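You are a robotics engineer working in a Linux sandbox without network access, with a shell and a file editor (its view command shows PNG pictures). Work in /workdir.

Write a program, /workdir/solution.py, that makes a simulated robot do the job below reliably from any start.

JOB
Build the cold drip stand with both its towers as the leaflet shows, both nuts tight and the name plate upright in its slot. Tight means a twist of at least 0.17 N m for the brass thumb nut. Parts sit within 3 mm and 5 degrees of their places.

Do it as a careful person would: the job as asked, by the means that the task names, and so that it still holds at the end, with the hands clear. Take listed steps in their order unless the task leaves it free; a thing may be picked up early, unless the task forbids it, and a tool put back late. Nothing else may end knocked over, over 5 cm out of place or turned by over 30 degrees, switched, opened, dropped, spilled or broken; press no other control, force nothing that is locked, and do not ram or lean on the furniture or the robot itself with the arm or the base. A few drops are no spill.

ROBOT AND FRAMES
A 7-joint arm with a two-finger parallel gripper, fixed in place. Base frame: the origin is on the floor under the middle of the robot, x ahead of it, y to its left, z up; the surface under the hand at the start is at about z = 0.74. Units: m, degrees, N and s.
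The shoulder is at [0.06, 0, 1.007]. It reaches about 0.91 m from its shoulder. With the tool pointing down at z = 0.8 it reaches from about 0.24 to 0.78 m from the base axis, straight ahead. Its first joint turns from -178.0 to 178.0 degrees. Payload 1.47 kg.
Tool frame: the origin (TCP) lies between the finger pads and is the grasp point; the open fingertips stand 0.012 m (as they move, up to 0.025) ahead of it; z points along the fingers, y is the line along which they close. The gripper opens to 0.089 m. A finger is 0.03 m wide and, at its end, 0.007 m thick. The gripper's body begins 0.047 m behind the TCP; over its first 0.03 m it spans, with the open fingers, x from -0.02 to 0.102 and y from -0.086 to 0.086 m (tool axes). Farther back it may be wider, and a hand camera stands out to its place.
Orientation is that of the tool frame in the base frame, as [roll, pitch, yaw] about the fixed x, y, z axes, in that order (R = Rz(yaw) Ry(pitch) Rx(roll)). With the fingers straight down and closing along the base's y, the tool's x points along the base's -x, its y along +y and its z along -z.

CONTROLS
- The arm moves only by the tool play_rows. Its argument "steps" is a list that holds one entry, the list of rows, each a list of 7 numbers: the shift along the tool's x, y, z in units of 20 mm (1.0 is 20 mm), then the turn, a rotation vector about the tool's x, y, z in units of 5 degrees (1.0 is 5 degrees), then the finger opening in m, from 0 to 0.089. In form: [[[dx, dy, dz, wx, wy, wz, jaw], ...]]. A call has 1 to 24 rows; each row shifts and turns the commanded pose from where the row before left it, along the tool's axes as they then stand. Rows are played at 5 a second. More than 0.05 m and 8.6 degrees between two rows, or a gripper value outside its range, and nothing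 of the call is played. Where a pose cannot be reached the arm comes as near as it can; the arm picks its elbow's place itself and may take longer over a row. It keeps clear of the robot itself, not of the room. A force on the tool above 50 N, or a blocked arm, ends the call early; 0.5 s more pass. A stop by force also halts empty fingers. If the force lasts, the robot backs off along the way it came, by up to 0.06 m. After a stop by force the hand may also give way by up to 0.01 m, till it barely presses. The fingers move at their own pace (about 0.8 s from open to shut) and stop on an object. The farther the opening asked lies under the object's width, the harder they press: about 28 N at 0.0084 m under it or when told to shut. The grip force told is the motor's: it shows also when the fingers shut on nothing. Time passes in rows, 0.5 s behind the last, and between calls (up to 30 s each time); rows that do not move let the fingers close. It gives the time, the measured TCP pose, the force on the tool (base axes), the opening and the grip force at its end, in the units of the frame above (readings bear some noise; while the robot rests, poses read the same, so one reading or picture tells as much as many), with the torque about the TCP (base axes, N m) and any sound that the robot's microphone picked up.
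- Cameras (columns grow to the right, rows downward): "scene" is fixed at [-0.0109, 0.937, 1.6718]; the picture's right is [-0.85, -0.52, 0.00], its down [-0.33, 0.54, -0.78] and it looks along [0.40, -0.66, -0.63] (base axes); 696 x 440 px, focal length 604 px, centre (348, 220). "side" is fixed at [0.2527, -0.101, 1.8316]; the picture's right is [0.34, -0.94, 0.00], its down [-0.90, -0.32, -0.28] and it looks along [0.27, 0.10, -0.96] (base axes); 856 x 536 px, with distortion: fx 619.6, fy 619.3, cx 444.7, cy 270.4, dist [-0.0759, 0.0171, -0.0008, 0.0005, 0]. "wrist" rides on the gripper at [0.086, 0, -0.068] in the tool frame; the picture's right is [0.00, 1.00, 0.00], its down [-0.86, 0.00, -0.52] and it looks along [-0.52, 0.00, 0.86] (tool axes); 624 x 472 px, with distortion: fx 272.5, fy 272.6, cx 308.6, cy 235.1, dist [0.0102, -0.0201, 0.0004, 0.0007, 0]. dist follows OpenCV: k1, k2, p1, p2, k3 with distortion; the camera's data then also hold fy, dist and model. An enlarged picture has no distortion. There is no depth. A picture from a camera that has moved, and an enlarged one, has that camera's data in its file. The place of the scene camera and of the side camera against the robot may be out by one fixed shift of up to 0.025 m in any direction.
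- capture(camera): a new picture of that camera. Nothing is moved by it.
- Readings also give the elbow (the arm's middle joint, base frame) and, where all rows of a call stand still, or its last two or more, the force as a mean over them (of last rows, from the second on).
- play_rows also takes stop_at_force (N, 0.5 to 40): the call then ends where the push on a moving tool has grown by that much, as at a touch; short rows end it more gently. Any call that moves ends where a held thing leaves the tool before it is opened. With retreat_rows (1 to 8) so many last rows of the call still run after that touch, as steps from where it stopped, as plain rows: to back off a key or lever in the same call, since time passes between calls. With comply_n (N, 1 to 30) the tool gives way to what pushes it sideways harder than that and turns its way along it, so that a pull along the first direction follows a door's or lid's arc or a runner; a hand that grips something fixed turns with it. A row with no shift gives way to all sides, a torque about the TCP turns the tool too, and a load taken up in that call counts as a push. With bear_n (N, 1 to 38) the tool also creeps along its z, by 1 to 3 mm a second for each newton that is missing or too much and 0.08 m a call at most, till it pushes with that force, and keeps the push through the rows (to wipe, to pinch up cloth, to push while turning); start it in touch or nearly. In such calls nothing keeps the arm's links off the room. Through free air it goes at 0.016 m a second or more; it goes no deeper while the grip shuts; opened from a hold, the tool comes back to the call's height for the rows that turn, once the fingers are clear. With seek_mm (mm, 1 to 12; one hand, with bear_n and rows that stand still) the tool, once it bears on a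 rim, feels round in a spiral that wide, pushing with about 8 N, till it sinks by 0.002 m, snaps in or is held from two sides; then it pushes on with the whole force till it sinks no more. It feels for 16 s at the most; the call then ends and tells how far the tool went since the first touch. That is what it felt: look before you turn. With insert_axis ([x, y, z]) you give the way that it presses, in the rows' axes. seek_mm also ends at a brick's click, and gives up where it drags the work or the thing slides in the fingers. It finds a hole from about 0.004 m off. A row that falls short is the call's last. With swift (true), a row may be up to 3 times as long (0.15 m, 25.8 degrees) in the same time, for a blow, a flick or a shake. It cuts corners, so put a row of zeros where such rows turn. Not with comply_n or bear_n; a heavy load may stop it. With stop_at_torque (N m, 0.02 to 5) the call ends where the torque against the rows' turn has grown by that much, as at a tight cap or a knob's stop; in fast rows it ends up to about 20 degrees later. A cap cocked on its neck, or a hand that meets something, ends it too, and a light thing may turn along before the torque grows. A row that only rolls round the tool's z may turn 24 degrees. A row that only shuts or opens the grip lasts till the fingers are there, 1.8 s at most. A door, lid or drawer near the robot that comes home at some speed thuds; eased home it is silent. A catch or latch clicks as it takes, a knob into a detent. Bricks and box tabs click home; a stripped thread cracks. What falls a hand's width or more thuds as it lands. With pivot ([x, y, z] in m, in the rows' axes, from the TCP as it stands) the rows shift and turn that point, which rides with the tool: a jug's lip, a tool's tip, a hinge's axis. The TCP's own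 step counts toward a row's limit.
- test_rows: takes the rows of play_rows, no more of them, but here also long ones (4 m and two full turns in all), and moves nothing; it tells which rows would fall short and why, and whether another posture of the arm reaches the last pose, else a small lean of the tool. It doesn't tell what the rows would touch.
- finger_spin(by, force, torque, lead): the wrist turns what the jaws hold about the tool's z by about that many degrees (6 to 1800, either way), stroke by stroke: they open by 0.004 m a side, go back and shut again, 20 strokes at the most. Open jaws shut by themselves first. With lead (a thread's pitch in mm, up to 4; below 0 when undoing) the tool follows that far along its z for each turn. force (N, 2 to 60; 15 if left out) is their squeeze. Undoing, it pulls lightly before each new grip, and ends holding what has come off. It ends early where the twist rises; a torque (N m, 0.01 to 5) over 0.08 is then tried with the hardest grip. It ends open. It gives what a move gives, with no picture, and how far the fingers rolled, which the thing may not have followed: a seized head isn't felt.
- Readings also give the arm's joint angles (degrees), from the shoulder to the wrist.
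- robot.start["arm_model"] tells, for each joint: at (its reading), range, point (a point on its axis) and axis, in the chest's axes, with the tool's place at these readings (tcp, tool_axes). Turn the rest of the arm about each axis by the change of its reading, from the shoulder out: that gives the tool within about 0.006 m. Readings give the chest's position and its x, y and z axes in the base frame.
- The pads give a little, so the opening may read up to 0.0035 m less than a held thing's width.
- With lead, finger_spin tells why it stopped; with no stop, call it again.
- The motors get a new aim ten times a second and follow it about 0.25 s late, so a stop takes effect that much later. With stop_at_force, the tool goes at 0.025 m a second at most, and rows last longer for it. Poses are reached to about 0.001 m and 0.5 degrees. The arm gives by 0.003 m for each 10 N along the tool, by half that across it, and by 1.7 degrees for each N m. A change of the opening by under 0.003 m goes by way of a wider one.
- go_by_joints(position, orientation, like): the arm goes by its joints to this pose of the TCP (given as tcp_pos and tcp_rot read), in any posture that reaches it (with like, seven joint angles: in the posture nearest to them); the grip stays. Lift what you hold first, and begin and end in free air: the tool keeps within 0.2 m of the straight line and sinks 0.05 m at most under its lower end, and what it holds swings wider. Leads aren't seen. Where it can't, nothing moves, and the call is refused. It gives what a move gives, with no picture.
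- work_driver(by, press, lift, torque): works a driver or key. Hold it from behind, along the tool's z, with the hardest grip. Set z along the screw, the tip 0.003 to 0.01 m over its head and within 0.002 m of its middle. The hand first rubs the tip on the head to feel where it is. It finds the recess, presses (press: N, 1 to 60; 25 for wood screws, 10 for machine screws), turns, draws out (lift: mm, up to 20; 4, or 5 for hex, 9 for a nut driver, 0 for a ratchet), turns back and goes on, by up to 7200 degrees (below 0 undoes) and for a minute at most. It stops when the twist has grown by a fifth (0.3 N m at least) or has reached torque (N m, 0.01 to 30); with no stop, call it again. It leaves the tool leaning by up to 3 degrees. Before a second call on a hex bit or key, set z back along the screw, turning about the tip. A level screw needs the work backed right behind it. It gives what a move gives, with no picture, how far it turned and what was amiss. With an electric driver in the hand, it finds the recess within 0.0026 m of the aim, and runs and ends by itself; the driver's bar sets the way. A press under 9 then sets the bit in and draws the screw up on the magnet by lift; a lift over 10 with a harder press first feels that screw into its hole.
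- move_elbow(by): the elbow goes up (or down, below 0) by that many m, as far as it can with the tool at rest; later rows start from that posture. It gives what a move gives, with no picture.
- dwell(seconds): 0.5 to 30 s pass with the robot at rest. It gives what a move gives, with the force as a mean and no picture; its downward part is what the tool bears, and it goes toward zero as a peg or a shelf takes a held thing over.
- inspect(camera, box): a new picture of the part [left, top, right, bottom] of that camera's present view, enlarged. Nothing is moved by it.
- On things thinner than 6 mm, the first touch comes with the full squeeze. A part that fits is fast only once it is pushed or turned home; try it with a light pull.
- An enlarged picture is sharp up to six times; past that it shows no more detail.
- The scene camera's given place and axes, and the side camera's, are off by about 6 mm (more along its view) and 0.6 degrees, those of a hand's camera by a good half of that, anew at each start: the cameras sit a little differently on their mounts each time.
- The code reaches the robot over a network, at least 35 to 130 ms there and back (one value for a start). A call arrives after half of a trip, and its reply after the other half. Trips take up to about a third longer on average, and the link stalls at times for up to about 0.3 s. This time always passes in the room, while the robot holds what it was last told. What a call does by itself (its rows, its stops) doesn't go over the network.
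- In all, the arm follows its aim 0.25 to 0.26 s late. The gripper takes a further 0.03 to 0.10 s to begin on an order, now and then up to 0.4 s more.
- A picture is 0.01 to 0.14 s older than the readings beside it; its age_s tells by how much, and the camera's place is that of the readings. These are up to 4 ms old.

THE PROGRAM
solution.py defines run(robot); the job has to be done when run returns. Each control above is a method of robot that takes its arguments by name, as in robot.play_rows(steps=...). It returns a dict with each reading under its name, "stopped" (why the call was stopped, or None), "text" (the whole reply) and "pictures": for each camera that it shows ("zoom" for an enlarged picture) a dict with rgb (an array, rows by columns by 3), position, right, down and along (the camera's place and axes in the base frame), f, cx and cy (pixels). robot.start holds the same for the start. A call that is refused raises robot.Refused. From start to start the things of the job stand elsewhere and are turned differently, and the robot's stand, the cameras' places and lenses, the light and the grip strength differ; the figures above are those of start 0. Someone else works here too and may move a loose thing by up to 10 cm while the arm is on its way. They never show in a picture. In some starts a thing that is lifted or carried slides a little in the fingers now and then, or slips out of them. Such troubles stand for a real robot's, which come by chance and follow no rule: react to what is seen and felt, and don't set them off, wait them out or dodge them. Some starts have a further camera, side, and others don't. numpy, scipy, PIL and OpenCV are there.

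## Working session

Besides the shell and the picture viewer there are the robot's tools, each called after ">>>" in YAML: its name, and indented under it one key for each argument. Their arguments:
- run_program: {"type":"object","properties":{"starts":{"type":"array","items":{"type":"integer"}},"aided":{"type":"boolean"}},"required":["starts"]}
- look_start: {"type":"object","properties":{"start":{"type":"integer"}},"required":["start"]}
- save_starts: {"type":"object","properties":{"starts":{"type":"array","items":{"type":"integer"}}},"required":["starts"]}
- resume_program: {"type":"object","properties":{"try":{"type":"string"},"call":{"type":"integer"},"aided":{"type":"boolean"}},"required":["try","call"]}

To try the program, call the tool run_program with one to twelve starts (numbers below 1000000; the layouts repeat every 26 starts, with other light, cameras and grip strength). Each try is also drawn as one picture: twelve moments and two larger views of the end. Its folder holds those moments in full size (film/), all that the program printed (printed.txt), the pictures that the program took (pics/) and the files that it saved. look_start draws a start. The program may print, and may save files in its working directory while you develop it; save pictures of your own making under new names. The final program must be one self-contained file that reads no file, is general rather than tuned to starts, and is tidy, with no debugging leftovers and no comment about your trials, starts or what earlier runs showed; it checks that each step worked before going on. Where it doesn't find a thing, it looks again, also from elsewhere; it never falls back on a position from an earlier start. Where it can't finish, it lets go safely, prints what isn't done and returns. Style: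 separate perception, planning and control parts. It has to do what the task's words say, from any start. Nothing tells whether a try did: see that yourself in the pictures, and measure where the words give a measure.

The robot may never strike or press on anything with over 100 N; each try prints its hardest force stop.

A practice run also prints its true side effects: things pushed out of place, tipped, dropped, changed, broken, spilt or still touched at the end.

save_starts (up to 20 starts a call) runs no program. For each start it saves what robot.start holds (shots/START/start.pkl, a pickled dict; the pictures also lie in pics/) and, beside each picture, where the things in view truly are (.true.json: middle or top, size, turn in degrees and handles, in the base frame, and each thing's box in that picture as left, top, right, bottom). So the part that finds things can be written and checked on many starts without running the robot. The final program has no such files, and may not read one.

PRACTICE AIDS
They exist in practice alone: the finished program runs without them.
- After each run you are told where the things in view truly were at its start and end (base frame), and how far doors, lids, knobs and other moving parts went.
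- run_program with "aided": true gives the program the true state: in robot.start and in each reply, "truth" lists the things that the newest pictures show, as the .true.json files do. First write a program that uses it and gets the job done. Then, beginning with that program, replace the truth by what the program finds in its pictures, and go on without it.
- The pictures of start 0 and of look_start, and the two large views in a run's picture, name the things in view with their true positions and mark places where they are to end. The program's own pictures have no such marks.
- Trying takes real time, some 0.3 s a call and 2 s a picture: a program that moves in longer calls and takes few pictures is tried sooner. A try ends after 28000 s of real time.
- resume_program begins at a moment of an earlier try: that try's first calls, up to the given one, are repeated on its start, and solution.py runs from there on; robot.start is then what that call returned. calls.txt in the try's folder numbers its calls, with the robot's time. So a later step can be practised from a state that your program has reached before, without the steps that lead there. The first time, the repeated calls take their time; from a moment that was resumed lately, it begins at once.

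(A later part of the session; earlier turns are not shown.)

```bash
cd /workdir && cat src/a_data.py src/b_perception.py
```

```text
"""Builds the cold drip stand in the order of its leaflet.

The hand camera surveys the table and is calibrated on the stand's base. Each part is then looked
at closely, picked from above, checked in the hand, lowered by touch and checked in its place.
Parts that can't be picked from above are first set down on a free spot.

Units are m, degrees, N and s. Poses are 4 x 4 matrices in the robot's base frame.
"""
from dataclasses import dataclass, field, replace
from functools import cached_property

import cv2
import numpy as np
from scipy import fft, ndimage
from scipy.optimize import least_squares
from scipy.spatial.transform import Rotation

# ======================================================================================
# Geometry
# ======================================================================================


def frame(position=(0, 0, 0), yaw=0.0, pitch=0.0, roll=0.0):
    pose = np.eye(4)
    pose[:3, :3] = Rotation.from_euler("xyz", [roll, pitch, yaw], degrees=True).as_matrix()
    pose[:3, 3] = position
    return pose


def shifted(pose, shift):
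    pose = pose.copy()
    pose[:3, 3] += shift
    return pose


def raised(pose, height):
    return shifted(pose, (0, 0, height))


def carried(pose, points):
    return np.asarray(points) @ pose[:3, :3].T + pose[:3, 3]


def yaw_of(pose):
    return np.degrees(np.arctan2(-pose[0, 1], pose[1, 1]))


def tilt_of(pose):
    return np.degrees(np.arccos(min(1.0, abs(pose[2, 2]))))


def standing(pose, z=None):
    """The pose set upright, on the table or at a height."""
    return frame((*pose[:2, 3], TABLE_Z if z is None else z), yaw_of(pose))


def wrapped(angle):
    return (angle + 180) % 360 - 180


def apart(a, b):
    """Level distance between two poses."""
    return np.linalg.norm(a[:2, 3] - b[:2, 3])


def spaced(low, high, step):
    return np.linspace(low, high, int(np.ceil(abs(high - low) / step - 1e-9)) + 1)


def lattice(*axes):
    return np.stack(np.meshgrid(*axes, indexing="ij"), -1).reshape(-1, len(axes))


def ring_points(radius, z, count=24, x=0.0):
    angles = np.linspace(0, 2 * np.pi, count, endpoint=False)
    return np.stack([x + radius * np.cos(angles), radius * np.sin(angles), np.full(count, z)], 1)


# An outline is an array of edge samples, each [point, tangent, facing]. A sample shows only to a
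# camera on the side that it faces.
UP = np.array([0.0, 0.0, 1.0])


def circle(radius, z, x=0.0, on_wall=False):
    count = int(np.clip(radius * 2400, 16, 64))
    outward = ring_points(1.0, 0.0, count)
    facing = outward if on_wall else np.tile(UP, (count, 1))
    return np.stack([ring_points(radius, z, count, x), np.cross(UP, outward), facing], 1)


def rectangle(half_length, front, back, z, step):
    corners = np.array([[-half_length, front, z], [half_length, front, z],
                        [half_length, back, z], [-half_length, back, z]])
    samples = []
    for start, end in zip(corners, np.roll(corners, -1, 0)):
        length = np.linalg.norm(end - start)
        for share in np.linspace(0, 1, max(8, int(length / step)))[1:-1]:
            samples.append([start + share * (end - start), (end - start) / length, UP])
    return np.array(samples)


def outline(*pieces):
    return np.concatenate(pieces)


# ======================================================================================
# The kit
# ======================================================================================

TABLE_Z = 0.74
TOWER_X, ROD_X, SLOT_Y = 0.043, 0.108, -0.055
TOWERS, RODS = ((-TOWER_X, 0), (TOWER_X, 0)), ((-ROD_X, 0), (ROD_X, 0))
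BASE_TOP, BASE_MIDDLE_Y, ROD_TOP = 0.024, -0.012, 0.147
LEAFLET_HALF_WIDTH, LEAFLET_TOP, LEAFLET_DEPTH = 0.21, (0.14, 0.27), 0.21


@dataclass(frozen=True, eq=False)
class Kind:
    """A kind of part. Its frame lies in the middle of its foot, with x along it if it is long."""
    name: str
    size: tuple         # length, breadth, height
    top: np.ndarray     # the level edges that are searched for, all at one height
    more: np.ndarray    # further edges that help to fit its pose
    colours: tuple      # (points, red, blue, light): log ratios against the table's colour
    width: float = 0    # between the finger pads
    bite: float = 0     # how far the fingertips reach under its top
    deep_bite: float = 0  # the same where it is only moved on the table
    seats: tuple = ()   # x, y in the stand's frame: x along the stand, y toward its back
    entry: float = 0    # height over the table of what it has to go into or onto
    seat: float = 0     # height of its foot over the table when it sits
    let_go: float = 0   # how far over its seat the lowering ends

    @property
    def height(self):
        return self.size[2]

    @property
    def is_round(self):
        return self.size[0] == self.size[1]

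    @property
    def edges(self):
        return outline(self.top, self.more)

    @cached_property
    def surface(self):
        """Points on the top and the sides of the cylinder or box around it."""
        length, breadth, height = self.size
        heights = spaced(0, height, 0.008)
        if self.is_round:
            rings = [(length / 2, z) for z in heights] + [(r, height) for r in spaced(0, length / 2, 0.008)[:-1]]
            return np.concatenate([ring_points(r, z, int(r * 800) + 1) for r, z in rings])
        points = lattice(spaced(-length / 2, length / 2, 0.008), spaced(-breadth / 2, breadth / 2, 0.008), heights)
        return points[(np.abs(points) > np.array([length / 2, breadth / 2, height]) - 1e-6).any(1)]


def band(inner, outer, z):
    return np.concatenate([ring_points(r, z, 16) for r in np.linspace(inner, outer, 3)])


def strips(half_length, ys, z):
    return lattice(np.linspace(-half_length, half_length, 16), ys, [z])


BASE = Kind(
    "base", (0.260, 0.115, BASE_TOP),
    outline(*[circle(r, 0.032, x) for r in (0.030, 0.032) for x in (-TOWER_X, TOWER_X)]),
    outline(rectangle(0.130, -0.0695, 0.0453, BASE_TOP, 0.004),
            rectangle(0.039, -0.064, -0.046, 0.0335, 0.004)),
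    ((strips(0.12, (-0.039, 0.039), BASE_TOP), 0.38, -0.04, -0.57),))
PLATE = Kind(
    "name plate", (0.072, 0.010, 0.033),
    rectangle(0.0358, -0.005, 0.005, 0.0328, 0.002), np.zeros((0, 3, 3)),
    ((strips(0.03, (-0.002, 0, 0.002), 0.033), 0.17, 0.0, 0.39),),
    width=0.010, bite=0.020, deep_bite=0.025, seats=((0, SLOT_Y),), entry=0.034, seat=BASE_TOP)
CARAFE = Kind(
    "carafe", (0.056, 0.056, 0.075),
    circle(0.023, 0.075), outline(circle(0.0206, 0.075), circle(0.0277, 0.001)),
    ((band(0.003, 0.015, 0.075), 0.23, -0.15, -0.32), (band(0.020, 0.022, 0.075), 0.30, -0.18, -0.38)),
    width=0.056, bite=0.034, deep_bite=0.048, seats=TOWERS, entry=0.032, seat=BASE_TOP)
COLUMN = Kind(
    "column", (0.028, 0.028, 0.096),
    outline(circle(0.0139, 0.096), circle(0.0047, 0.096)), circle(0.0139, 0.0, on_wall=True),
    ((band(0.008, 0.012, 0.096), 0.41, -0.17, -0.25),),
    width=0.027, bite=0.030, deep_bite=0.034, seats=RODS, entry=ROD_TOP, seat=BASE_TOP)
SHELF = Kind(
    "shelf", (0.260, 0.058, 0.012),
    outline(*[circle(0.0206, 0.012, x) for x in (-TOWER_X, TOWER_X)],
            *[circle(0.0048, 0.012, x) for x in (-ROD_X, ROD_X)],
            rectangle(0.130, -0.029, 0.029, 0.012, 0.005)), np.zeros((0, 3, 3)),
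    ((strips(0.12, (-0.025, 0.025), 0.012), 0.39, -0.04, -0.38),),
    width=0.058, bite=0.0105, deep_bite=0.0105, seats=((0, 0),), entry=ROD_TOP, seat=0.120)
NUT = Kind(
    "thumb nut", (0.024, 0.024, 0.016),
    outline(circle(0.0108, 0.016), circle(0.0033, 0.016)), circle(0.0112, 0.0035, on_wall=True),
    ((band(0.005, 0.009, 0.016), 0.32, -0.70, -0.05),),
    width=0.024, bite=0.012, deep_bite=0.013, seats=RODS, entry=ROD_TOP, seat=0.132, let_go=0.006)
GLASS = Kind(
    "brew glass", (0.056, 0.056, 0.068),
    circle(0.0283, 0.060), outline(circle(0.0283, 0.0643), circle(0.0283, 0.068), circle(0.028, 0.021, on_wall=True)),
    ((band(0.003, 0.020, 0.068), 0.04, 0.04, -0.09),),
    width=0.056, bite=0.032, deep_bite=0.040, seats=TOWERS, entry=0.132, seat=0.112)
BASKET = Kind(
    "filter basket", (0.056, 0.056, 0.044),
    outline(circle(0.028, 0.044), circle(0.0219, 0.044)), circle(0.028, 0.0365, on_wall=True),
    ((band(0.024, 0.0265, 0.044), 0.13, 0.12, 0.20), (band(0.003, 0.018, 0.044), 0.13, 0.12, -0.79)),
    width=0.056, bite=0.0075, deep_bite=0.024, seats=TOWERS, entry=0.180, seat=0.144)
DISC = Kind(
    "spreader disc", (0.041, 0.041, 0.017),
    circle(0.0204, 0.0035), circle(0.0056, 0.017),
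    ((band(0.009, 0.018, 0.003), 0.15, 0.08, 0.37),),
    width=0.013, bite=0.010, deep_bite=0.012, seats=TOWERS, entry=0.188, seat=0.168, let_go=0.0145)
VALVE = Kind(
    "drip valve", (0.056, 0.056, 0.029),
    outline(circle(0.0276, 0.029), circle(0.0193, 0.029)), circle(0.028, 0.0145, on_wall=True),
    ((band(0.022, 0.026, 0.029), 0.14, 0.12, -0.70), (band(0.003, 0.016, 0.029), 0.15, 0.12, -0.90)),
    width=0.056, bite=0.018, deep_bite=0.024, seats=TOWERS, entry=0.188, seat=0.1805)
TANK = Kind(
    "water tank", (0.056, 0.056, 0.058),
    circle(0.0281, 0.058), outline(circle(0.0251, 0.057), circle(0.0281, 0.010, on_wall=True)),
    ((band(0.003, 0.026, 0.058), -0.07, 0.16, -0.23),),
    width=0.056, bite=0.032, deep_bite=0.040, seats=TOWERS, entry=0.2095, seat=0.202)
LID = Kind(
    "tank lid", (0.056, 0.056, 0.024),
    circle(0.0275, 0.012), outline(circle(0.0065, 0.024), circle(0.0279, 0.007, on_wall=True)),
    ((band(0.003, 0.025, 0.012), 0.38, -0.04, -0.62),),
    width=0.016, bite=0.010, deep_bite=0.010, seats=TOWERS, entry=0.260, seat=0.253)
LEAFLET_ORDER = (PLATE, CARAFE, COLUMN, SHELF, NUT, GLASS, BASKET, DISC, VALVE, TANK, LID)


@dataclass(eq=False)
class Part:
    kind: Kind
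    pose: np.ndarray

    def gap_to(self, points):
        """Level distance of points from the part's footprint, below zero inside it."""
        local = np.abs(carried(np.linalg.inv(self.pose), points)[..., :2])
        if self.kind.is_round:
            return np.linalg.norm(local, axis=-1) - self.kind.size[0] / 2
        outside = local - np.array(self.kind.size[:2]) / 2
        return np.linalg.norm(np.maximum(outside, 0), axis=-1) + np.minimum(outside.max(-1), 0)


@dataclass
class Scene:
    """What is known of the table. The frames of table, stand and leaflet have y away from the robot."""
    table: np.ndarray
    table_size: tuple
    stand: np.ndarray = None
    leaflet: np.ndarray = None
    loose: list = field(default_factory=list)
    built: list = field(default_factory=list)   # (kind, seat) of what sits on the stand

    def seat_pose(self, kind, seat):
        return self.stand @ frame((*seat, kind.seat))

    def base(self):
        return Part(BASE, self.stand @ frame((0, BASE_MIDDLE_Y, 0)))

    def fixed_parts(self):
        return [self.base()] + [Part(kind, self.seat_pose(kind, seat)) for kind, seat in self.built]

    def without(self, *parts):
        return replace(self, loose=[part for part in self.loose if part not in parts])

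    def on_table(self, points, margin=0.0):
        local = carried(np.linalg.inv(self.table), points)[..., :2]
        return (np.abs(local) <= np.array(self.table_size) / 2 - margin).all(-1)


# ======================================================================================
# The robot
# ======================================================================================

SHOULDER = np.array([0.06, 0.0, 1.007])
UPPER_ARM, FOREARM, FOREARM_KINK = 0.2977, 0.3512, np.radians(12.75)
WRIST_BACK, WRIST_ASIDE = 0.247, 0.076
WIDEST = 0.089
PAD_HALF_WIDTH = 0.015
CAMERA_AT = np.array([0.086, 0.0, -0.0685])
CAMERA_AXES = np.array([[0, 1, 0], [-0.8558, 0, -0.5173], [-0.5173, 0, 0.8558]]).T


def tool_pose(position, yaw, lean=0.0):
    """Fingers down, the camera on the side of the yaw, and the fingers swung that way by the lean."""
    return frame(position, yaw, -lean, 180)


def fingertip(opening):
    """How far the fingertips stand ahead of the TCP."""
    return np.sqrt(0.055 ** 2 - (opening / 2 - 0.009) ** 2) - 0.030


def finger_boxes(opening):
    """One finger, as boxes [low corner, high corner] in the tool frame. The other is its mirror."""
    tip, y = fingertip(opening), opening / 2
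    return np.array([
        [[-0.015, y, tip - 0.045], [0.015, y + 0.007, tip]],
        [[-0.010, y, tip - 0.048], [0.010, y + 0.014, tip - 0.008]],
        [[-0.015, y, tip - 0.060], [0.015, y + 0.029, tip - 0.036]],
        [[-0.012, y, -0.095], [0.012, y + 0.048, -0.030 - 0.35 * opening]]])


PALM_BOXES = np.array([
    [[-0.024, -0.052, -0.080], [0.030, 0.052, -0.047]],
    [[-0.040, -0.052, -0.170], [0.040, 0.052, -0.075]],
    [[-0.058, -0.019, -0.138], [-0.030, 0.019, -0.090]],
    [[0.030, -0.020, -0.110], [0.115, 0.020, -0.058]]])


def box_corners(box):
    return lattice(*box.T)


# ======================================================================================
# Perception
# ======================================================================================

MAP_STEP = 0.00125
FAINT_EDGE = 0.02       # a slope of the log colour, per pixel, that counts as half an edge


def log_colours(rgb):
    return np.log(rgb.astype(np.float32) + 12)


def greenness(colours):
    return colours[..., 1] - (colours[..., 0] + colours[..., 2]) / 2


def sample(image, pixels):
    flat = pixels.reshape(-1, 2).astype(np.float32)
    grid = np.resize(flat, (len(flat) // 1024 + 1, 1024, 2))
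    values = cv2.remap(image, grid, None, cv2.INTER_LINEAR, borderMode=cv2.BORDER_CONSTANT)
    return values.reshape(-1, *image.shape[2:])[:len(flat)].reshape(pixels.shape[:-1] + image.shape[2:])


def edge_field(colours):
    """Per pixel a vector at twice the angle of the colour's slope, 0 to 1 long with its strength."""
    dx, dy = cv2.Sobel(colours, -1, 1, 0, scale=1 / 8), cv2.Sobel(colours, -1, 0, 1, scale=1 / 8)
    xx, yy, xy = (np.einsum("ijk,ijk->ij", a, b) for a, b in ((dx, dx), (dy, dy), (dx, dy)))
    return np.dstack([xx - yy, 2 * xy]) / (xx + yy + FAINT_EDGE ** 2)[..., None]


@dataclass
class Mount:
    """How the hand camera differs from its data: shift, turn (radians) and focal length (share)."""
    error: np.ndarray = field(default_factory=lambda: np.zeros(7))


class View:
    """An undistorted picture of the hand camera."""

    def __init__(self, picture, tool, opening, mount):
        self.tool, self.mount = tool, mount
        self.axes = np.stack([picture["right"], picture["down"], picture["along"]], 1)
        self.focal, self.centre = picture["f"], np.array([picture["cx"], picture["cy"]]) - 0.5
        self.colours = cv2.GaussianBlur(log_colours(picture["rgb"]), (0, 0), 0.7)
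        self.edges = edge_field(self.colours)
        self.free = np.ones(self.colours.shape[:2], np.float32)
        self.free[:3] = self.free[-3:] = self.free[:, :3] = self.free[:, -3:] = 0
        for box in finger_boxes(opening):
            for side in (1, -1):
                corners = self.project(carried(tool, box_corners(box) * (1, side, 1)))
< truncated lines 366-367 >
...colours) > 0.07) & (self.free > 0)
        self.table_colour = np.median(self.colours[green if green.any() else ~green], 0)

    def camera(self):
        error = self.mount.error
        position = self.tool[:3, 3] + self.axes @ (CAMERA_AT @ CAMERA_AXES + error[:3])
        return position, self.axes @ Rotation.from_rotvec(error[3:6]).as_matrix(), self.focal * (1 + error[6])

    def project(self, points):
        position, axes, focal = self.camera()
        local = (points - position) @ axes
        return local[..., :2] / np.maximum(local[..., 2:], 1e-3) * focal + self.centre

    def trace(self, edges, pose, shifts=0.0):
        """Pixels, normals in the picture, and visibility of an outline at a pose."""
        points = carried(pose, edges[:, 0]) + shifts
        tangents, facing = edges[:, 1] @ pose[:3, :3].T, edges[:, 2] @ pose[:3, :3].T
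        pixels = self.project(points)
        along = self.project(points + 1e-4 * tangents) - pixels
        normals = along[..., ::-1] * (1, -1) / (np.linalg.norm(along, axis=-1, keepdims=True) + 1e-9)
        faced = ((self.camera()[0] - points) * facing).sum(-1) > 0.01
        return pixels, normals, faced & (sample(self.free, pixels) > 0.99)

    def hide_leaflet(self, leaflet):
        position, axes, focal = self.camera()
        rows, columns = self.free.shape
        pixels = lattice(np.arange(rows), np.arange(columns))[:, ::-1]
        rays = np.c_[(pixels - self.centre) / focal, np.ones(len(pixels))] @ axes.T @ leaflet[:3, :3]
        origin = carried(np.linalg.inv(leaflet), position)
        for slope in (np.array([0, *LEAFLET_TOP]), np.array([0, LEAFLET_DEPTH, 0])):
            normal, length = np.cross((1, 0, 0), slope), np.linalg.norm(slope)
            distance = -(origin @ normal) / (rays @ normal + 1e-12)
            hits = origin + distance[:, None] * rays
            covered = ((distance > 0) & (np.abs(hits[:, 0]) < LEAFLET_HALF_WIDTH + 0.006)
                       & (np.abs(hits @ slope / length - length / 2) < length / 2 + 0.006))
            self.free[covered.reshape(rows, columns)] = 0


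def find_table(picture):
    """The table's frame and size, from the green area in a fixed camera's picture."""
    points = lattice(spaced(-0.5, 1.4, 0.005), spaced(-1.25, 1.25, 0.005), [TABLE_Z])
    local = (points - picture["position"]) @ np.stack([picture["right"], picture["down"], picture["along"]], 1)
    pixels = local[:, :2] / np.maximum(local[:, 2:], 1e-3) * picture["f"] + (picture["cx"], picture["cy"])
    green = greenness(sample(log_colours(picture["rgb"]), pixels)).reshape(381, -1) > 0.075
    labels, _ = ndimage.label(ndimage.binary_opening(green, np.ones((3, 3))))
    largest = labels.ravel() == 1 + np.bincount(labels.ravel(), minlength=2)[1:].argmax()
    centre, size, yaw = cv2.minAreaRect(points[largest, :2].astype(np.float32))
    yaw += 90 * (size[0] < size[1])
    return facing_robot(frame((*centre, TABLE_Z), yaw)), (max(size), min(size))


def facing_robot(pose):
    """The pose, turned by half a turn if its y points toward the robot."""
    return pose if pose[:2, 1] @ (pose[:2, 3] - SHOULDER[:2]) > 0 else pose @ frame(yaw=180)


class TableMap:
    """The views of an area of the table, redrawn from straight above at any height."""

    def __init__(self, views, origin, size):
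        self.views, self.origin = views, origin
        self.xs, self.ys = (np.arange(-extent / 2, extent / 2, MAP_STEP) for extent in size)

    def layers(self, height):
        points = carried(self.origin, lattice(self.xs, self.ys, [height])).astype(np.float32)
        for view in self.views:
            pixels = view.project(points).astype(np.float32).reshape(len(self.xs), -1, 2)
            colours, free = (cv2.remap(image, pixels, None, cv2.INTER_LINEAR) for image in (view.colours, view.free))
            yield view, colours, cv2.erode(free, np.ones((3, 3))) > 0.99

    def edges(self, height):
        total, count = 0, 0.5
        for _, colours, free in self.layers(height):
            total, count = total + edge_field(colours) * free[..., None], count + free
        return (-total[..., 0] + 1j * total[..., 1]) / count

    def matches(self, image, points, weights_at, yaws, count):
        """The best poses for weighted points on the image."""
        shape = [fft.next_fast_len(n + int(np.abs(points).max() / MAP_STEP) + 8) for n in image.shape]
        image = ndimage.gaussian_filter(image.astype(np.complex64), 0.6)
        spectrum = fft.fft2(image, shape)
        best, best_yaw = np.full(image.shape, -np.inf), np.zeros(image.shape)
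        for yaw in yaws:
            cells = np.round(carried(frame(yaw=yaw), points)[:, :2] / MAP_STEP).astype(int)
            kernel = np.zeros(shape, np.complex64)
            np.add.at(kernel, tuple(cells.T), weights_at(yaw))
            score = fft.ifft2(spectrum * fft.fft2(kernel).conj()).real[:image.shape[0], :image.shape[1]]
            best_yaw[score > best] = yaw
            best = np.maximum(best, score)
        peaks = np.argwhere((best == ndimage.maximum_filter(best, 11)) & (best > 1e-3))
        peaks = peaks[np.argsort(-best[tuple(peaks.T)])[:count]]
        return [self.origin @ frame((self.xs[i], self.ys[j], 0), best_yaw[i, j]) for i, j in peaks]

    def candidates(self, kind, count):
        points, tangents = kind.top[:, 0], kind.top[:, 1]
        doubled = -(tangents[:, 0] + 1j * tangents[:, 1]) ** 2 / len(points)
        step = np.degrees(2 * MAP_STEP / np.abs(points[:, 0]).mean())
        yaws = [0] if kind.is_round else np.arange(0, 180, step)
        return self.matches(self.edges(points[0, 2]), points,
                            lambda yaw: doubled * np.exp(2j * np.radians(yaw)), yaws, count)

    def leaflet(self):
        """The leaflet's frame, in the middle of its lower edge: paper behind it, none before or beside."""
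        paper, seen = 1.0, False
        for view, colours, free in self.layers(0.0):
            covered = greenness(colours) < 0.6 * greenness(view.table_colour)
            paper, seen = paper * (covered | ~free), seen | free
        points = lattice(spaced(-0.24, 0.24, 0.004) + 0.002, spaced(-0.03, 0.03, 0.004), [0])
        inside = (np.abs(points[:, 0]) < LEAFLET_HALF_WIDTH) & (points[:, 1] > 0)
        found = self.matches(paper * seen, points, lambda _: 2.0 * inside - 1, spaced(-30, 30, 1.5), 1)
        return found[0] if found else None


def agreement(views, edges, pose, shifts=np.zeros((1, 3))):
    """How well the pictures show an outline at a pose, up to 1, for each shift of the pose."""
    total, count = 0, 0
    for view in views:
        pixels, normals, shown = view.trace(edges, pose, shifts[:, None])
        vectors = sample(view.edges, pixels)
        x, y = normals[..., 0], normals[..., 1]
        total += ((vectors[..., 0] * (x * x - y * y) + vectors[..., 1] * 2 * x * y) * shown).sum(1)
        count += shown.sum(1)
    return total / np.maximum(count, 0.4 * len(edges))


def colour_of(views, points, pose):
    """Red, blue and light of the points against the table, as log ratios; None if they don't show."""
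    found = []
    for view in views:
        pixels = view.project(carried(pose, points))
        shown = sample(view.free, pixels) > 0.99
        if shown.mean() > 0.3:
            found.append(sample(view.colours, pixels)[shown] - view.table_colour)
    if not found:
        return None
    red, green, blue = np.concatenate(found).T
    return np.median([red - green, blue - green, green], 1)


def colour_misfit(views, kind, pose):
    """How far the colours at a pose are from those of the kind; about 1 is usual for the right kind."""
    misfits = []
    for points, red, blue, light in kind.colours:
        seen = colour_of(views, points, pose)
        hue_spread = 0.03 + 0.2 * np.hypot(red, blue)
        misfits.append(9.0 if seen is None else
                       np.linalg.norm((seen - (red, blue, light)) / (hue_spread, hue_spread, 0.3)))
    return np.mean(misfits)


def refine(views, edges, arrange, spread, reaches):
    """Fits the values that arrange turns into a pose, so that the outline lies on edges in the views.

    The values start at zero, and spread tells how far they are expected to stray from it.
    """
    def nearest_edges(view, pose, reach):
        pixels, normals, shown = view.trace(edges, pose)
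        scale = view.focal / np.linalg.norm(pose[:3, 3] - view.camera()[0])
        offsets = spaced(-1, 1, 0.04) * max(2.0, reach * scale)
        line = pixels[:, None] + normals[:, None] * offsets[:, None]
        step = 0.6 * normals[:, None]
        slope = np.linalg.norm(sample(view.colours, line + step) - sample(view.colours, line - step), axis=2)
        strength = np.sqrt(slope) * (1 - 0.5 * (offsets / offsets[-1]) ** 2)
        peak = (slope >= np.roll(slope, 1, 1)) & (slope > np.roll(slope, -1, 1))
        peak[:, [0, -1]] = False
        pick = np.arange(len(edges)), (strength * peak).argmax(1)
        keep = shown & peak[pick] & (slope[pick] > FAINT_EDGE)
        return edges[keep, 0], line[pick][keep], normals[keep] / max(1.0, reach * scale / 4)

    values = np.zeros(len(spread))
    for reach in reaches:
        targets = [nearest_edges(view, arrange(values * spread), reach) for view in views]

        def misfit(trial):
            pose = arrange(trial * spread)
            errors = np.concatenate([((view.project(carried(pose, points)) - pixels) * normals).sum(1)
                                     for view, (points, pixels, normals) in zip(views, targets)])
            return np.r_[np.arcsinh(2 * errors) / 2, trial]

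        values = least_squares(misfit, values, x_scale="jac", max_nfev=12).x
    return arrange(values * spread)


def settle_on_table(views, kind, pose, search):
    """The best pose of an upright part within the search distance of a pose."""
    steps = spaced(-search, search, 0.0007)
    shifts = lattice(steps, steps, [0])
    pose = shifted(pose, shifts[agreement(views, kind.edges, pose, shifts).argmax()])
    return refine(views, kind.edges, lambda v: pose @ frame((v[0], v[1], 0), v[2] * (not kind.is_round)),
                  (0.003, 0.003, 3), (0.001, 0.0007) if kind.is_round else (0.003, 0.002, 0.001, 0.0007))


def calibrate(views, mount, stand):
    """Fits the camera's mount and the stand's pose together, and gives the latter."""
    before = mount.error.copy()

    def arrange(values):
        mount.error = before + values[3:]
        return stand @ frame((*values[:2], 0), values[2])

    spread = (0.01, 0.01, 3, 0.003, 0.003, 0.01, 0.006, 0.006, 0.006, 0.002)
    return refine(views, BASE.edges, arrange, spread, (0.008, 0.006, 0.004, 0.003, 0.002, 0.0015, 0.001, 0.001))


def rated(views, kind, pose):
    """A rough pose improved a little, and how much it looks like a part of the kind, up to 1."""
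    steps = spaced(-0.0015, 0.0015, 0.00075)
    shifts = lattice(steps, steps, [0])
    scores = agreement(views, kind.edges, pose, shifts)
    pose = shifted(pose, shifts[scores.argmax()])
    return scores.max() - 0.04 * max(0.0, colour_misfit(views, kind, pose) ** 2 - 1), pose


def find_stand(table_map):
    found = [rated(table_map.views, BASE, pose @ frame(yaw=turn))
             for pose in table_map.candidates(BASE, 3) for turn in (0, 180)]
    score, pose = max(found, key=lambda item: item[0], default=(0, None))
    return pose if score > 0.4 else None


def find_parts(table_map, scene, wanted):
    """The upright loose parts on the table; wanted is a list of kinds, one for each part."""
    found = []
    for kind in set(wanted):
        for pose in table_map.candidates(kind, 24):
            if scene.base().gap_to(pose[:3, 3]) > 0:
                found.append((*rated(table_map.views, kind, pose), kind))
    parts = []
    for score, pose, kind in sorted(found, key=lambda item: -item[0]):
        room_left = all(part.gap_to(carried(pose, kind.surface)).min() > -0.004 for part in parts)
        if score > 0.4 and room_left and sum(part.kind is kind for part in parts) < wanted.count(kind):
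            parts.append(Part(kind, pose))
    return parts


def locate(view, part):
    """The exact pose of a part in a close view, or None if it isn't about where it was."""
    pose = settle_on_table([view], part.kind, part.pose, 0.008)
    score, misfit = agreement([view], part.kind.edges, pose)[0], colour_misfit([view], part.kind, pose)
    print('    locate', part.kind.name, (pose[:2, 3] * 1000).round(1), 'shift %.1f score %.2f colour %.1f' % (apart(pose, part.pose) * 1000, score, misfit))  # DEV
    return pose if score > 0.35 and misfit < 4 else None


def hold_in(view, kind, hold):
    """The pose of a held part in the tool frame: the given one, unless the view shows that it slid."""
    pivot = frame((0, 0, fingertip(kind.width) - kind.bite / 2))

    def moved(x, z, pitch):
        return view.tool @ pivot @ frame((x, 0, z), pitch=pitch) @ np.linalg.inv(pivot) @ hold

    def best_of(xs, zs, pitches):
        offsets = lattice(xs, [0], zs)
        scores = np.array([agreement([view], kind.edges, moved(0, 0, pitch), offsets @ view.tool[:3, :3].T)
                           for pitch in pitches])
        i, j = np.unravel_index(scores.argmax(), scores.shape)
        return scores[i, j], np.array([offsets[j, 0], offsets[j, 2], pitches[i]])

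    still_score, still = best_of(spaced(-0.0012, 0.0012, 0.0002), [0], [0])
    slid_score, slid = best_of(spaced(-0.008, 0.008, 0.0005), spaced(-0.004, kind.bite, 0.0005), spaced(-15, 15, 2.5))
    print('    hold still %.2f' % still_score, (still * (1000, 1000, 1)).round(1), 'slid %.2f' % slid_score, (slid * (1000, 1000, 1)).round(1))  # DEV
    if slid_score < still_score + 0.2:
        return np.linalg.inv(view.tool) @ moved(*still)
    pose = refine([view], kind.edges, lambda v: moved(*(slid + v)), (0.002, 0.002, 3), (0.0007, 0.0005))
    return np.linalg.inv(view.tool) @ pose


def pose_near(view, kind, seat):
    """The pose of a part that sits within a few mm of its seat, or None if it isn't seen there."""
    steps = spaced(-0.004, 0.004, 0.0005)
    shifts = lattice(steps, steps, [0])
    rough = shifted(seat, shifts[agreement([view], kind.edges, seat, shifts).argmax()])
    pivot = frame((0, 0, kind.height))
    level = refine([view], kind.edges, lambda v: rough @ frame((v[0], v[1], 0), v[2] * (not kind.is_round)),
                   (0.002, 0.002, 2), (0.0007, 0.0005))
    pose = refine([view], kind.edges, lambda v: level @ pivot @ frame(v[:3], 0, *v[3:]) @ np.linalg.inv(pivot),
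                  (0.002, 0.002, 0.001, 1, 1), (0.0007, 0.0005))
    scores = [agreement([view], kind.edges, fit)[0] for fit in (level, pose)]
    print('    seat', kind.name, ((np.linalg.inv(seat) @ level)[:2, 3] * 1000).round(1), 'free', ((np.linalg.inv(seat) @ pose)[:3, 3] * 1000).round(1), 'tilt %.1f scores %.2f %.2f' % (tilt_of(pose), *scores))  # DEV
    if max(scores) < 0.4:
        return None
    return level if scores[0] > scores[1] - 0.15 else pose
```

```bash
cd /workdir && cat src/c_planning.py
```

```text
# ======================================================================================
# Planning
# ======================================================================================

FINGER_PLAY = 0.016     # by how much the fingers open wider than a part to take it
RELEASE_PLAY = 0.012    # and to let it go
LOOK_AHEAD = 0.040      # from the TCP down to a part's top when it is looked at
GRASP_GAP, TRAVEL_GAP = 0.005, 0.020
NEAREST, FARTHEST = 0.16, UPPER_ARM + FOREARM - 0.010
LEAFLET_SURFACE = np.array([(x, *(share * np.array(LEAFLET_TOP)))
                            for x in spaced(-LEAFLET_HALF_WIDTH, LEAFLET_HALF_WIDTH, 0.012)
                            for share in spaced(0, 1, 0.04)])


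def polar(pose):
    """Distance and bearing of the tool from the shoulder, its yaw against that bearing, and its lean."""
    x, y = pose[:2, 3] - SHOULDER[:2]
    bearing = np.degrees(np.arctan2(y, x))
    yaw = np.degrees(np.arctan2(pose[1, 1], pose[0, 1])) + 90
    return np.array([np.hypot(x, y), bearing, wrapped(yaw - bearing), np.degrees(np.arctan2(pose[2, 0], -pose[2, 2]))])


def from_polar(distance, bearing, twist, lean, z):
    x, y = SHOULDER[:2] + distance * np.array([np.cos(np.radians(bearing)), np.sin(np.radians(bearing))])
    return tool_pose((x, y, z), bearing + twist, lean)


def arm_joints(tool):
    """Flange, wrist and elbow for a pose of the tool, with the elbow straight up."""
    axis = tool[:3, 2]
    flange = tool[:3, 3] - WRIST_BACK * axis
    wrist, forearm = flange, (flange - SHOULDER) * (1, 1, 0)
    for _ in range(3):
        aside = forearm - (forearm @ axis) * axis
        wrist = flange - WRIST_ASIDE * aside / np.linalg.norm(aside)
        span = wrist - SHOULDER
        level, length = np.hypot(*span[:2]), np.linalg.norm(span)
        outward = np.array([span[0], span[1], 0]) / level
        bend = np.arccos(np.clip((UPPER_ARM ** 2 + length ** 2 - FOREARM ** 2) / (2 * UPPER_ARM * length), -1, 1))
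        rise = np.arctan2(span[2], level) + bend
        elbow = SHOULDER + UPPER_ARM * (np.cos(rise) * outward + np.sin(rise) * UP)
        slope = np.arctan2(wrist[2] - elbow[2], (wrist - elbow) @ outward) - FOREARM_KINK
        forearm = np.cos(slope) * outward + np.sin(slope) * UP
    return flange, wrist, elbow


def in_reach(tool):
    wrist = arm_joints(tool)[1]
    return np.linalg.norm(wrist - SHOULDER) < FARTHEST and np.linalg.norm((wrist - SHOULDER)[:2]) > NEAREST - WRIST_ASIDE


@dataclass
class Hand:
    """The fingers' opening and, if they hold one, the part's kind and its pose in the tool frame."""
    opening: float
    kind: Kind = None
    hold: np.ndarray = None


class Room:
    """All that the arm has to keep clear of, as points."""

    def __init__(self, scene):
        rods = np.concatenate([lattice([x], [y], spaced(0, ROD_TOP, 0.006)) for x, y in RODS])
        self.points = np.concatenate(
            [carried(scene.leaflet, LEAFLET_SURFACE), carried(scene.stand, rods)]
            + [carried(part.pose, part.kind.surface) for part in scene.fixed_parts() + scene.loose]
        ).astype(np.float32)

    def gap(self, tool, hand):
        """The least distance of hand, arm and held part from the room, less what each must keep extra."""
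        local = (self.points - tool[:3, 3].astype(np.float32)) @ tool[:3, :3].astype(np.float32)
        local = local[(np.abs(local) < (0.18, 0.14, 0.22)).all(1)]
        mirrored = np.abs(local) * (0, 1, 0) + local * (1, 0, 1)
        gaps = [self.box_gap(mirrored, finger_boxes(hand.opening)), self.box_gap(mirrored, PALM_BOXES) - 0.004]
        if hand.kind is not None and len(local):
            z = carried(np.linalg.inv(hand.hold), local)[:, 2]
            level = np.maximum(Part(hand.kind, hand.hold).gap_to(local), 0)
            gaps.append(np.hypot(level, np.maximum(0, np.maximum(-z, z - hand.kind.height))).min())
        flange, wrist, elbow = arm_joints(tool)
        high = self.points[self.points[:, 2] > min(wrist[2], tool[2, 3] - 0.17 * tool[2, 2]) - 0.1]
        for start, end, radius in ((tool[:3, 3] - 0.17 * tool[:3, 2], flange, 0.050), (flange, wrist, 0.060),
                                   (wrist, elbow, 0.065)):
            share = np.clip((high - start) @ (end - start) / np.sum((end - start) ** 2), 0, 1)
            gaps.append(np.linalg.norm(high - start - share[:, None] * (end - start), axis=1).min(initial=1) - radius)
        return min(gaps)

    @staticmethod
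    def box_gap(points, boxes):
        outside = np.maximum(np.maximum(boxes[:, 0] - points[:, None], points[:, None] - boxes[:, 1]), 0)
        return np.sqrt(np.einsum("ijk,ijk->ij", outside, outside).min(initial=1))

    def shaft_gap(self, tool, hand, height, least):
        """The least gap on the way straight down to a pose; the search ends once it is under least."""
        gap = np.inf
        for rise in spaced(0, height, 0.03):
            pose = raised(tool, rise)
            gap = min(gap, self.gap(pose, hand) if in_reach(pose) else -1)
            if gap < least:
                break
        return gap


@dataclass
class Grasp:
    yaw: float
    lean: float
    width: float
    bite: float

    @property
    def opening(self):
        return min(WIDEST, self.width + FINGER_PLAY)

    def tool(self, part):
        """With a lean, the part's axis passes toward the pads' lower corner."""
        pose, lean = tool_pose((0, 0, 0), self.yaw, self.lean), np.radians(self.lean)
        tip = fingertip(self.width)
        on_axis = carried(pose, (-PAD_HALF_WIDTH * np.clip(self.lean / 50, -1, 1), 0, tip))
        drop = tip * np.cos(lean) + PAD_HALF_WIDTH * abs(np.sin(lean))
        return shifted(pose, part.pose[:3, 3] + (-on_axis[0], -on_axis[1], part.kind.height - self.bite + drop))

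    def hold(self, part, tool):
        """The part's pose in the tool frame once the fingers have centred it."""
        turn = yaw_of(tool) - yaw_of(part.pose)
        square = turn if part.kind.is_round else (turn + 45) % 90 - 45
        hold = np.linalg.inv(tool) @ part.pose @ frame(yaw=square)
        return shifted(hold, (0, -carried(hold, (0, 0, part.kind.height - self.bite / 2))[1], 0))

    def look_rise(self):
        return self.bite + LOOK_AHEAD - fingertip(self.width)


def upright_grasps(part):
    kind, bearing = part.kind, polar(part.pose)[1]
    yaws = bearing + spaced(-160, 160, 10) if kind.is_round else yaw_of(part.pose) + np.array([0, 180])
    return [Grasp(yaw, 0, kind.width, kind.bite) for yaw in yaws if abs(wrapped(yaw - bearing)) <= 160]


def leaning_grasps(part):
    """Grasps that only serve to move a part on the table. A long part turns into line as it is gripped."""
    kind, bearing = part.kind, polar(part.pose)[1]
    if kind.is_round:
        ways = [(bearing + twist, kind.width) for twist in spaced(-150, 150, 15)]
    else:
        sides = [(0, kind.width), (180, kind.width), (90, kind.size[0]), (270, kind.size[0])]
        ways = [(yaw_of(part.pose) + turn, width) for turn, width in sides if width < WIDEST - 0.012]
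    return [Grasp(yaw, lean, width, kind.deep_bite) for lean in (0, 10, -10, 20, -20, 30, -30, 38, 44, 50, 55)
            for yaw, width in ways if abs(wrapped(yaw - bearing)) <= (160 if lean <= 38 else 30)]


def best_grasp(scene, part, grasps, twist=0.0):
    """The grasp with most room, least lean and least turning of the wrist; None if none is clear."""
    room, best, least_cost = Room(scene.without(part)), None, np.inf
    for grasp in grasps:
        tool = grasp.tool(part)
        cost = abs(grasp.lean) / 15 + abs(polar(tool)[2] - twist) / 120
        if cost < least_cost:
            gap = room.shaft_gap(tool, Hand(grasp.opening), grasp.look_rise() + 0.02, GRASP_GAP)
            cost += 200 * max(0.0, 0.022 - gap)
            if gap >= GRASP_GAP and cost < least_cost:
                best, least_cost = grasp, cost
    return best


def scene_at_turn(scene, kind):
    """The scene as it will be when the second part of a kind is fetched."""
    earlier = LEAFLET_ORDER[:LEAFLET_ORDER.index(kind)]
    built = [(other, seat) for other in earlier for seat in other.seats]
    built += [(kind, seat) for seat in kind.seats if len(kind.seats) > 1]
    return replace(scene, built=built, loose=[part for part in scene.loose if part.kind not in earlier])


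def will_be_shut_in(scene, part):
    """Whether the growing stand will stand in the way of picking the part up."""
    if scene.base().gap_to(part.pose[:3, 3]) > 0.22 and polar(part.pose)[0] < polar(scene.stand)[0]:
        return False
    later = scene_at_turn(scene, part.kind)
    if best_grasp(later, part, upright_grasps(part)) is not None:
        return False
    bare = replace(later, built=[])
    now, then = (best_grasp(state, part, leaning_grasps(part)) for state in (bare, later))
    return now is not None and (then is None or then != now)


def free_spot(scene, part, grasp):
    """The tool pose at which a part can be set down so that it can be picked from above in its turn."""
    others, tool = scene.without(part), grasp.tool(part)
    hand = Hand(grasp.opening, part.kind, np.linalg.inv(tool) @ part.pose)
    half = np.array(scene.table_size) / 2
    spots = carried(scene.table, lattice(spaced(-half[0], half[0], 0.02), spaced(-half[1], half[1], 0.02), [0]))
    distances = np.linalg.norm(spots[:, :2] - SHOULDER[:2], axis=1)
    space = np.min([other.gap_to(spots) for other in others.loose + [scene.base()]], 0) - part.kind.size[0] / 2
    usable = scene.on_table(spots, part.kind.size[0] / 2 + 0.04) & (distances > 0.28) & (distances < 0.68) & (space > 0.02)
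    costs = np.linalg.norm(spots - part.pose[:3, 3], axis=1) + 6 * np.maximum(0, 0.055 - space)
    room, later = Room(others), scene_at_turn(others, part.kind)
    for spot in spots[usable][np.argsort(costs[usable])]:
        turn = polar(frame(spot))[1] - polar(part.pose)[1]
        moved = Part(part.kind, frame(spot, yaw_of(part.pose) + turn))
        release = moved.pose @ np.linalg.inv(hand.hold)
        if (room.shaft_gap(release, hand, 0.09, 0.012) >= 0.012
                and all(best_grasp(state, moved, upright_grasps(moved)) for state in (later, others))):
            return release
    return None


def blocker_of(scene, part):
    """A neighbour that can be moved and without which the part can be gripped, or None."""
    for other in sorted(scene.without(part).loose, key=lambda other: apart(other.pose, part.pose))[:8]:
        if (best_grasp(scene.without(other), part, leaning_grasps(part))
                and best_grasp(scene, other, leaning_grasps(other))):
            return other
    return None


def placement(scene, seat, hand, twist):
    """The tool pose that brings the held part to its seat, with the fingers closing across the stand."""
    beside = [part for part in scene.fixed_parts()[1:] if apart(part.pose, seat) > 0.001] + scene.loose
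    room = Room(replace(scene, built=[], loose=beside))

    def cost(tool):
        gap = room.gap(tool, Hand(hand.kind.width + RELEASE_PLAY))
        return 400 * max(0.0, 0.012 - gap) + abs(polar(tool)[2] - twist) / 120 + 9 * (abs(polar(tool)[2]) > 160)

    return min((seat @ frame(yaw=turn) @ np.linalg.inv(hand.hold) for turn in (0, 180)), key=cost)


def travel_floor(scene, hand):
    """The height of the TCP at which hand and held part pass over every loose part, wherever it is."""
    tallest = max([part.kind.height for part in scene.loose] + [CARAFE.height if hand.kind is None else 0])
    hang = fingertip(0.02) + (0 if hand.kind is None else hand.kind.height - hand.kind.bite)
    return TABLE_Z + tallest + TRAVEL_GAP + hang


def route(room, start, goal, hand, floor):
    """Legs of poses from start to goal: up, round the shoulder over all that is in the way, and down.

    Between the first leg and the last the TCP stays above the floor. Without a room, that is all.
    """
    first, last = polar(start), polar(goal)
    change = np.abs(last - first)
    level = np.hypot(change[0], np.radians(change[1]) * max(first[0], last[0]))
    count = int(max(level / 0.025, (change[1] + change[2]) / 8, change[3] / 4)) + 2
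    stations = np.linspace(first, last, count)
    needed = np.full(count, max(floor, min(start[2, 3], goal[2, 3])))
    needed[0], needed[-1] = max(needed[0], start[2, 3]), max(needed[-1], goal[2, 3])
    cleared = {}

    def pose_at(index, z):
        distance, *rest = stations[index]
        while distance > 0.4 and not in_reach(from_polar(distance, *rest, z)):
            distance -= 0.004
        return from_polar(distance, *rest, z)

    def is_clear(index, z):
        if (index, z) not in cleared:
            cleared[index, z] = room is None or room.gap(pose_at(index, z), hand) >= TRAVEL_GAP
        return cleared[index, z]

    for _ in range(60):
        heights = ndimage.maximum_filter1d(needed, 3)
        heights = np.minimum(np.maximum.accumulate(heights), np.maximum.accumulate(heights[::-1])[::-1])
        heights = (heights - 0.03 * np.abs(np.arange(count)[:, None] - np.arange(count))).max(1)
        low = np.array([not is_clear(index, z) for index, z in enumerate(heights)])
        if not low.any():
            poses = [pose_at(index, z) for index, z in enumerate(heights)]
            return [start, poses[0]], poses, [poses[-1], goal]
        needed[low] = heights[low] + 0.01
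    return None


def survey_poses(scene, offset):
    """Poses from which the hand camera sees the whole table, shifted along it by the offset."""
    length = scene.table_size[0]
    along = np.array([-1, -1 / 3, 1 / 3, 1]) * length / 3 + offset
    spots = [(x, -0.18) for x in along] + [(x, 0.08) for x in along[::-1]]
    poses = []
    for spot in spots:
        distance, bearing = polar(scene.table @ frame((*spot, 0)))[:2]
        reachable = np.clip(distance, 0.42, 0.76)
        lean = 15 + np.degrees(np.arctan2(distance - reachable, 0.43))
        poses.append(from_polar(reachable, bearing, 0, lean, TABLE_Z + 0.43) @ frame(-CAMERA_AT))
    return poses


def calibration_poses(stand):
    """Close views of the stand's base from three sides."""
    distance, bearing = polar(stand)[:2]
    return [from_polar(distance, bearing, twist, 0, TABLE_Z + 0.20) for twist in (-90, 0, 90)]
```

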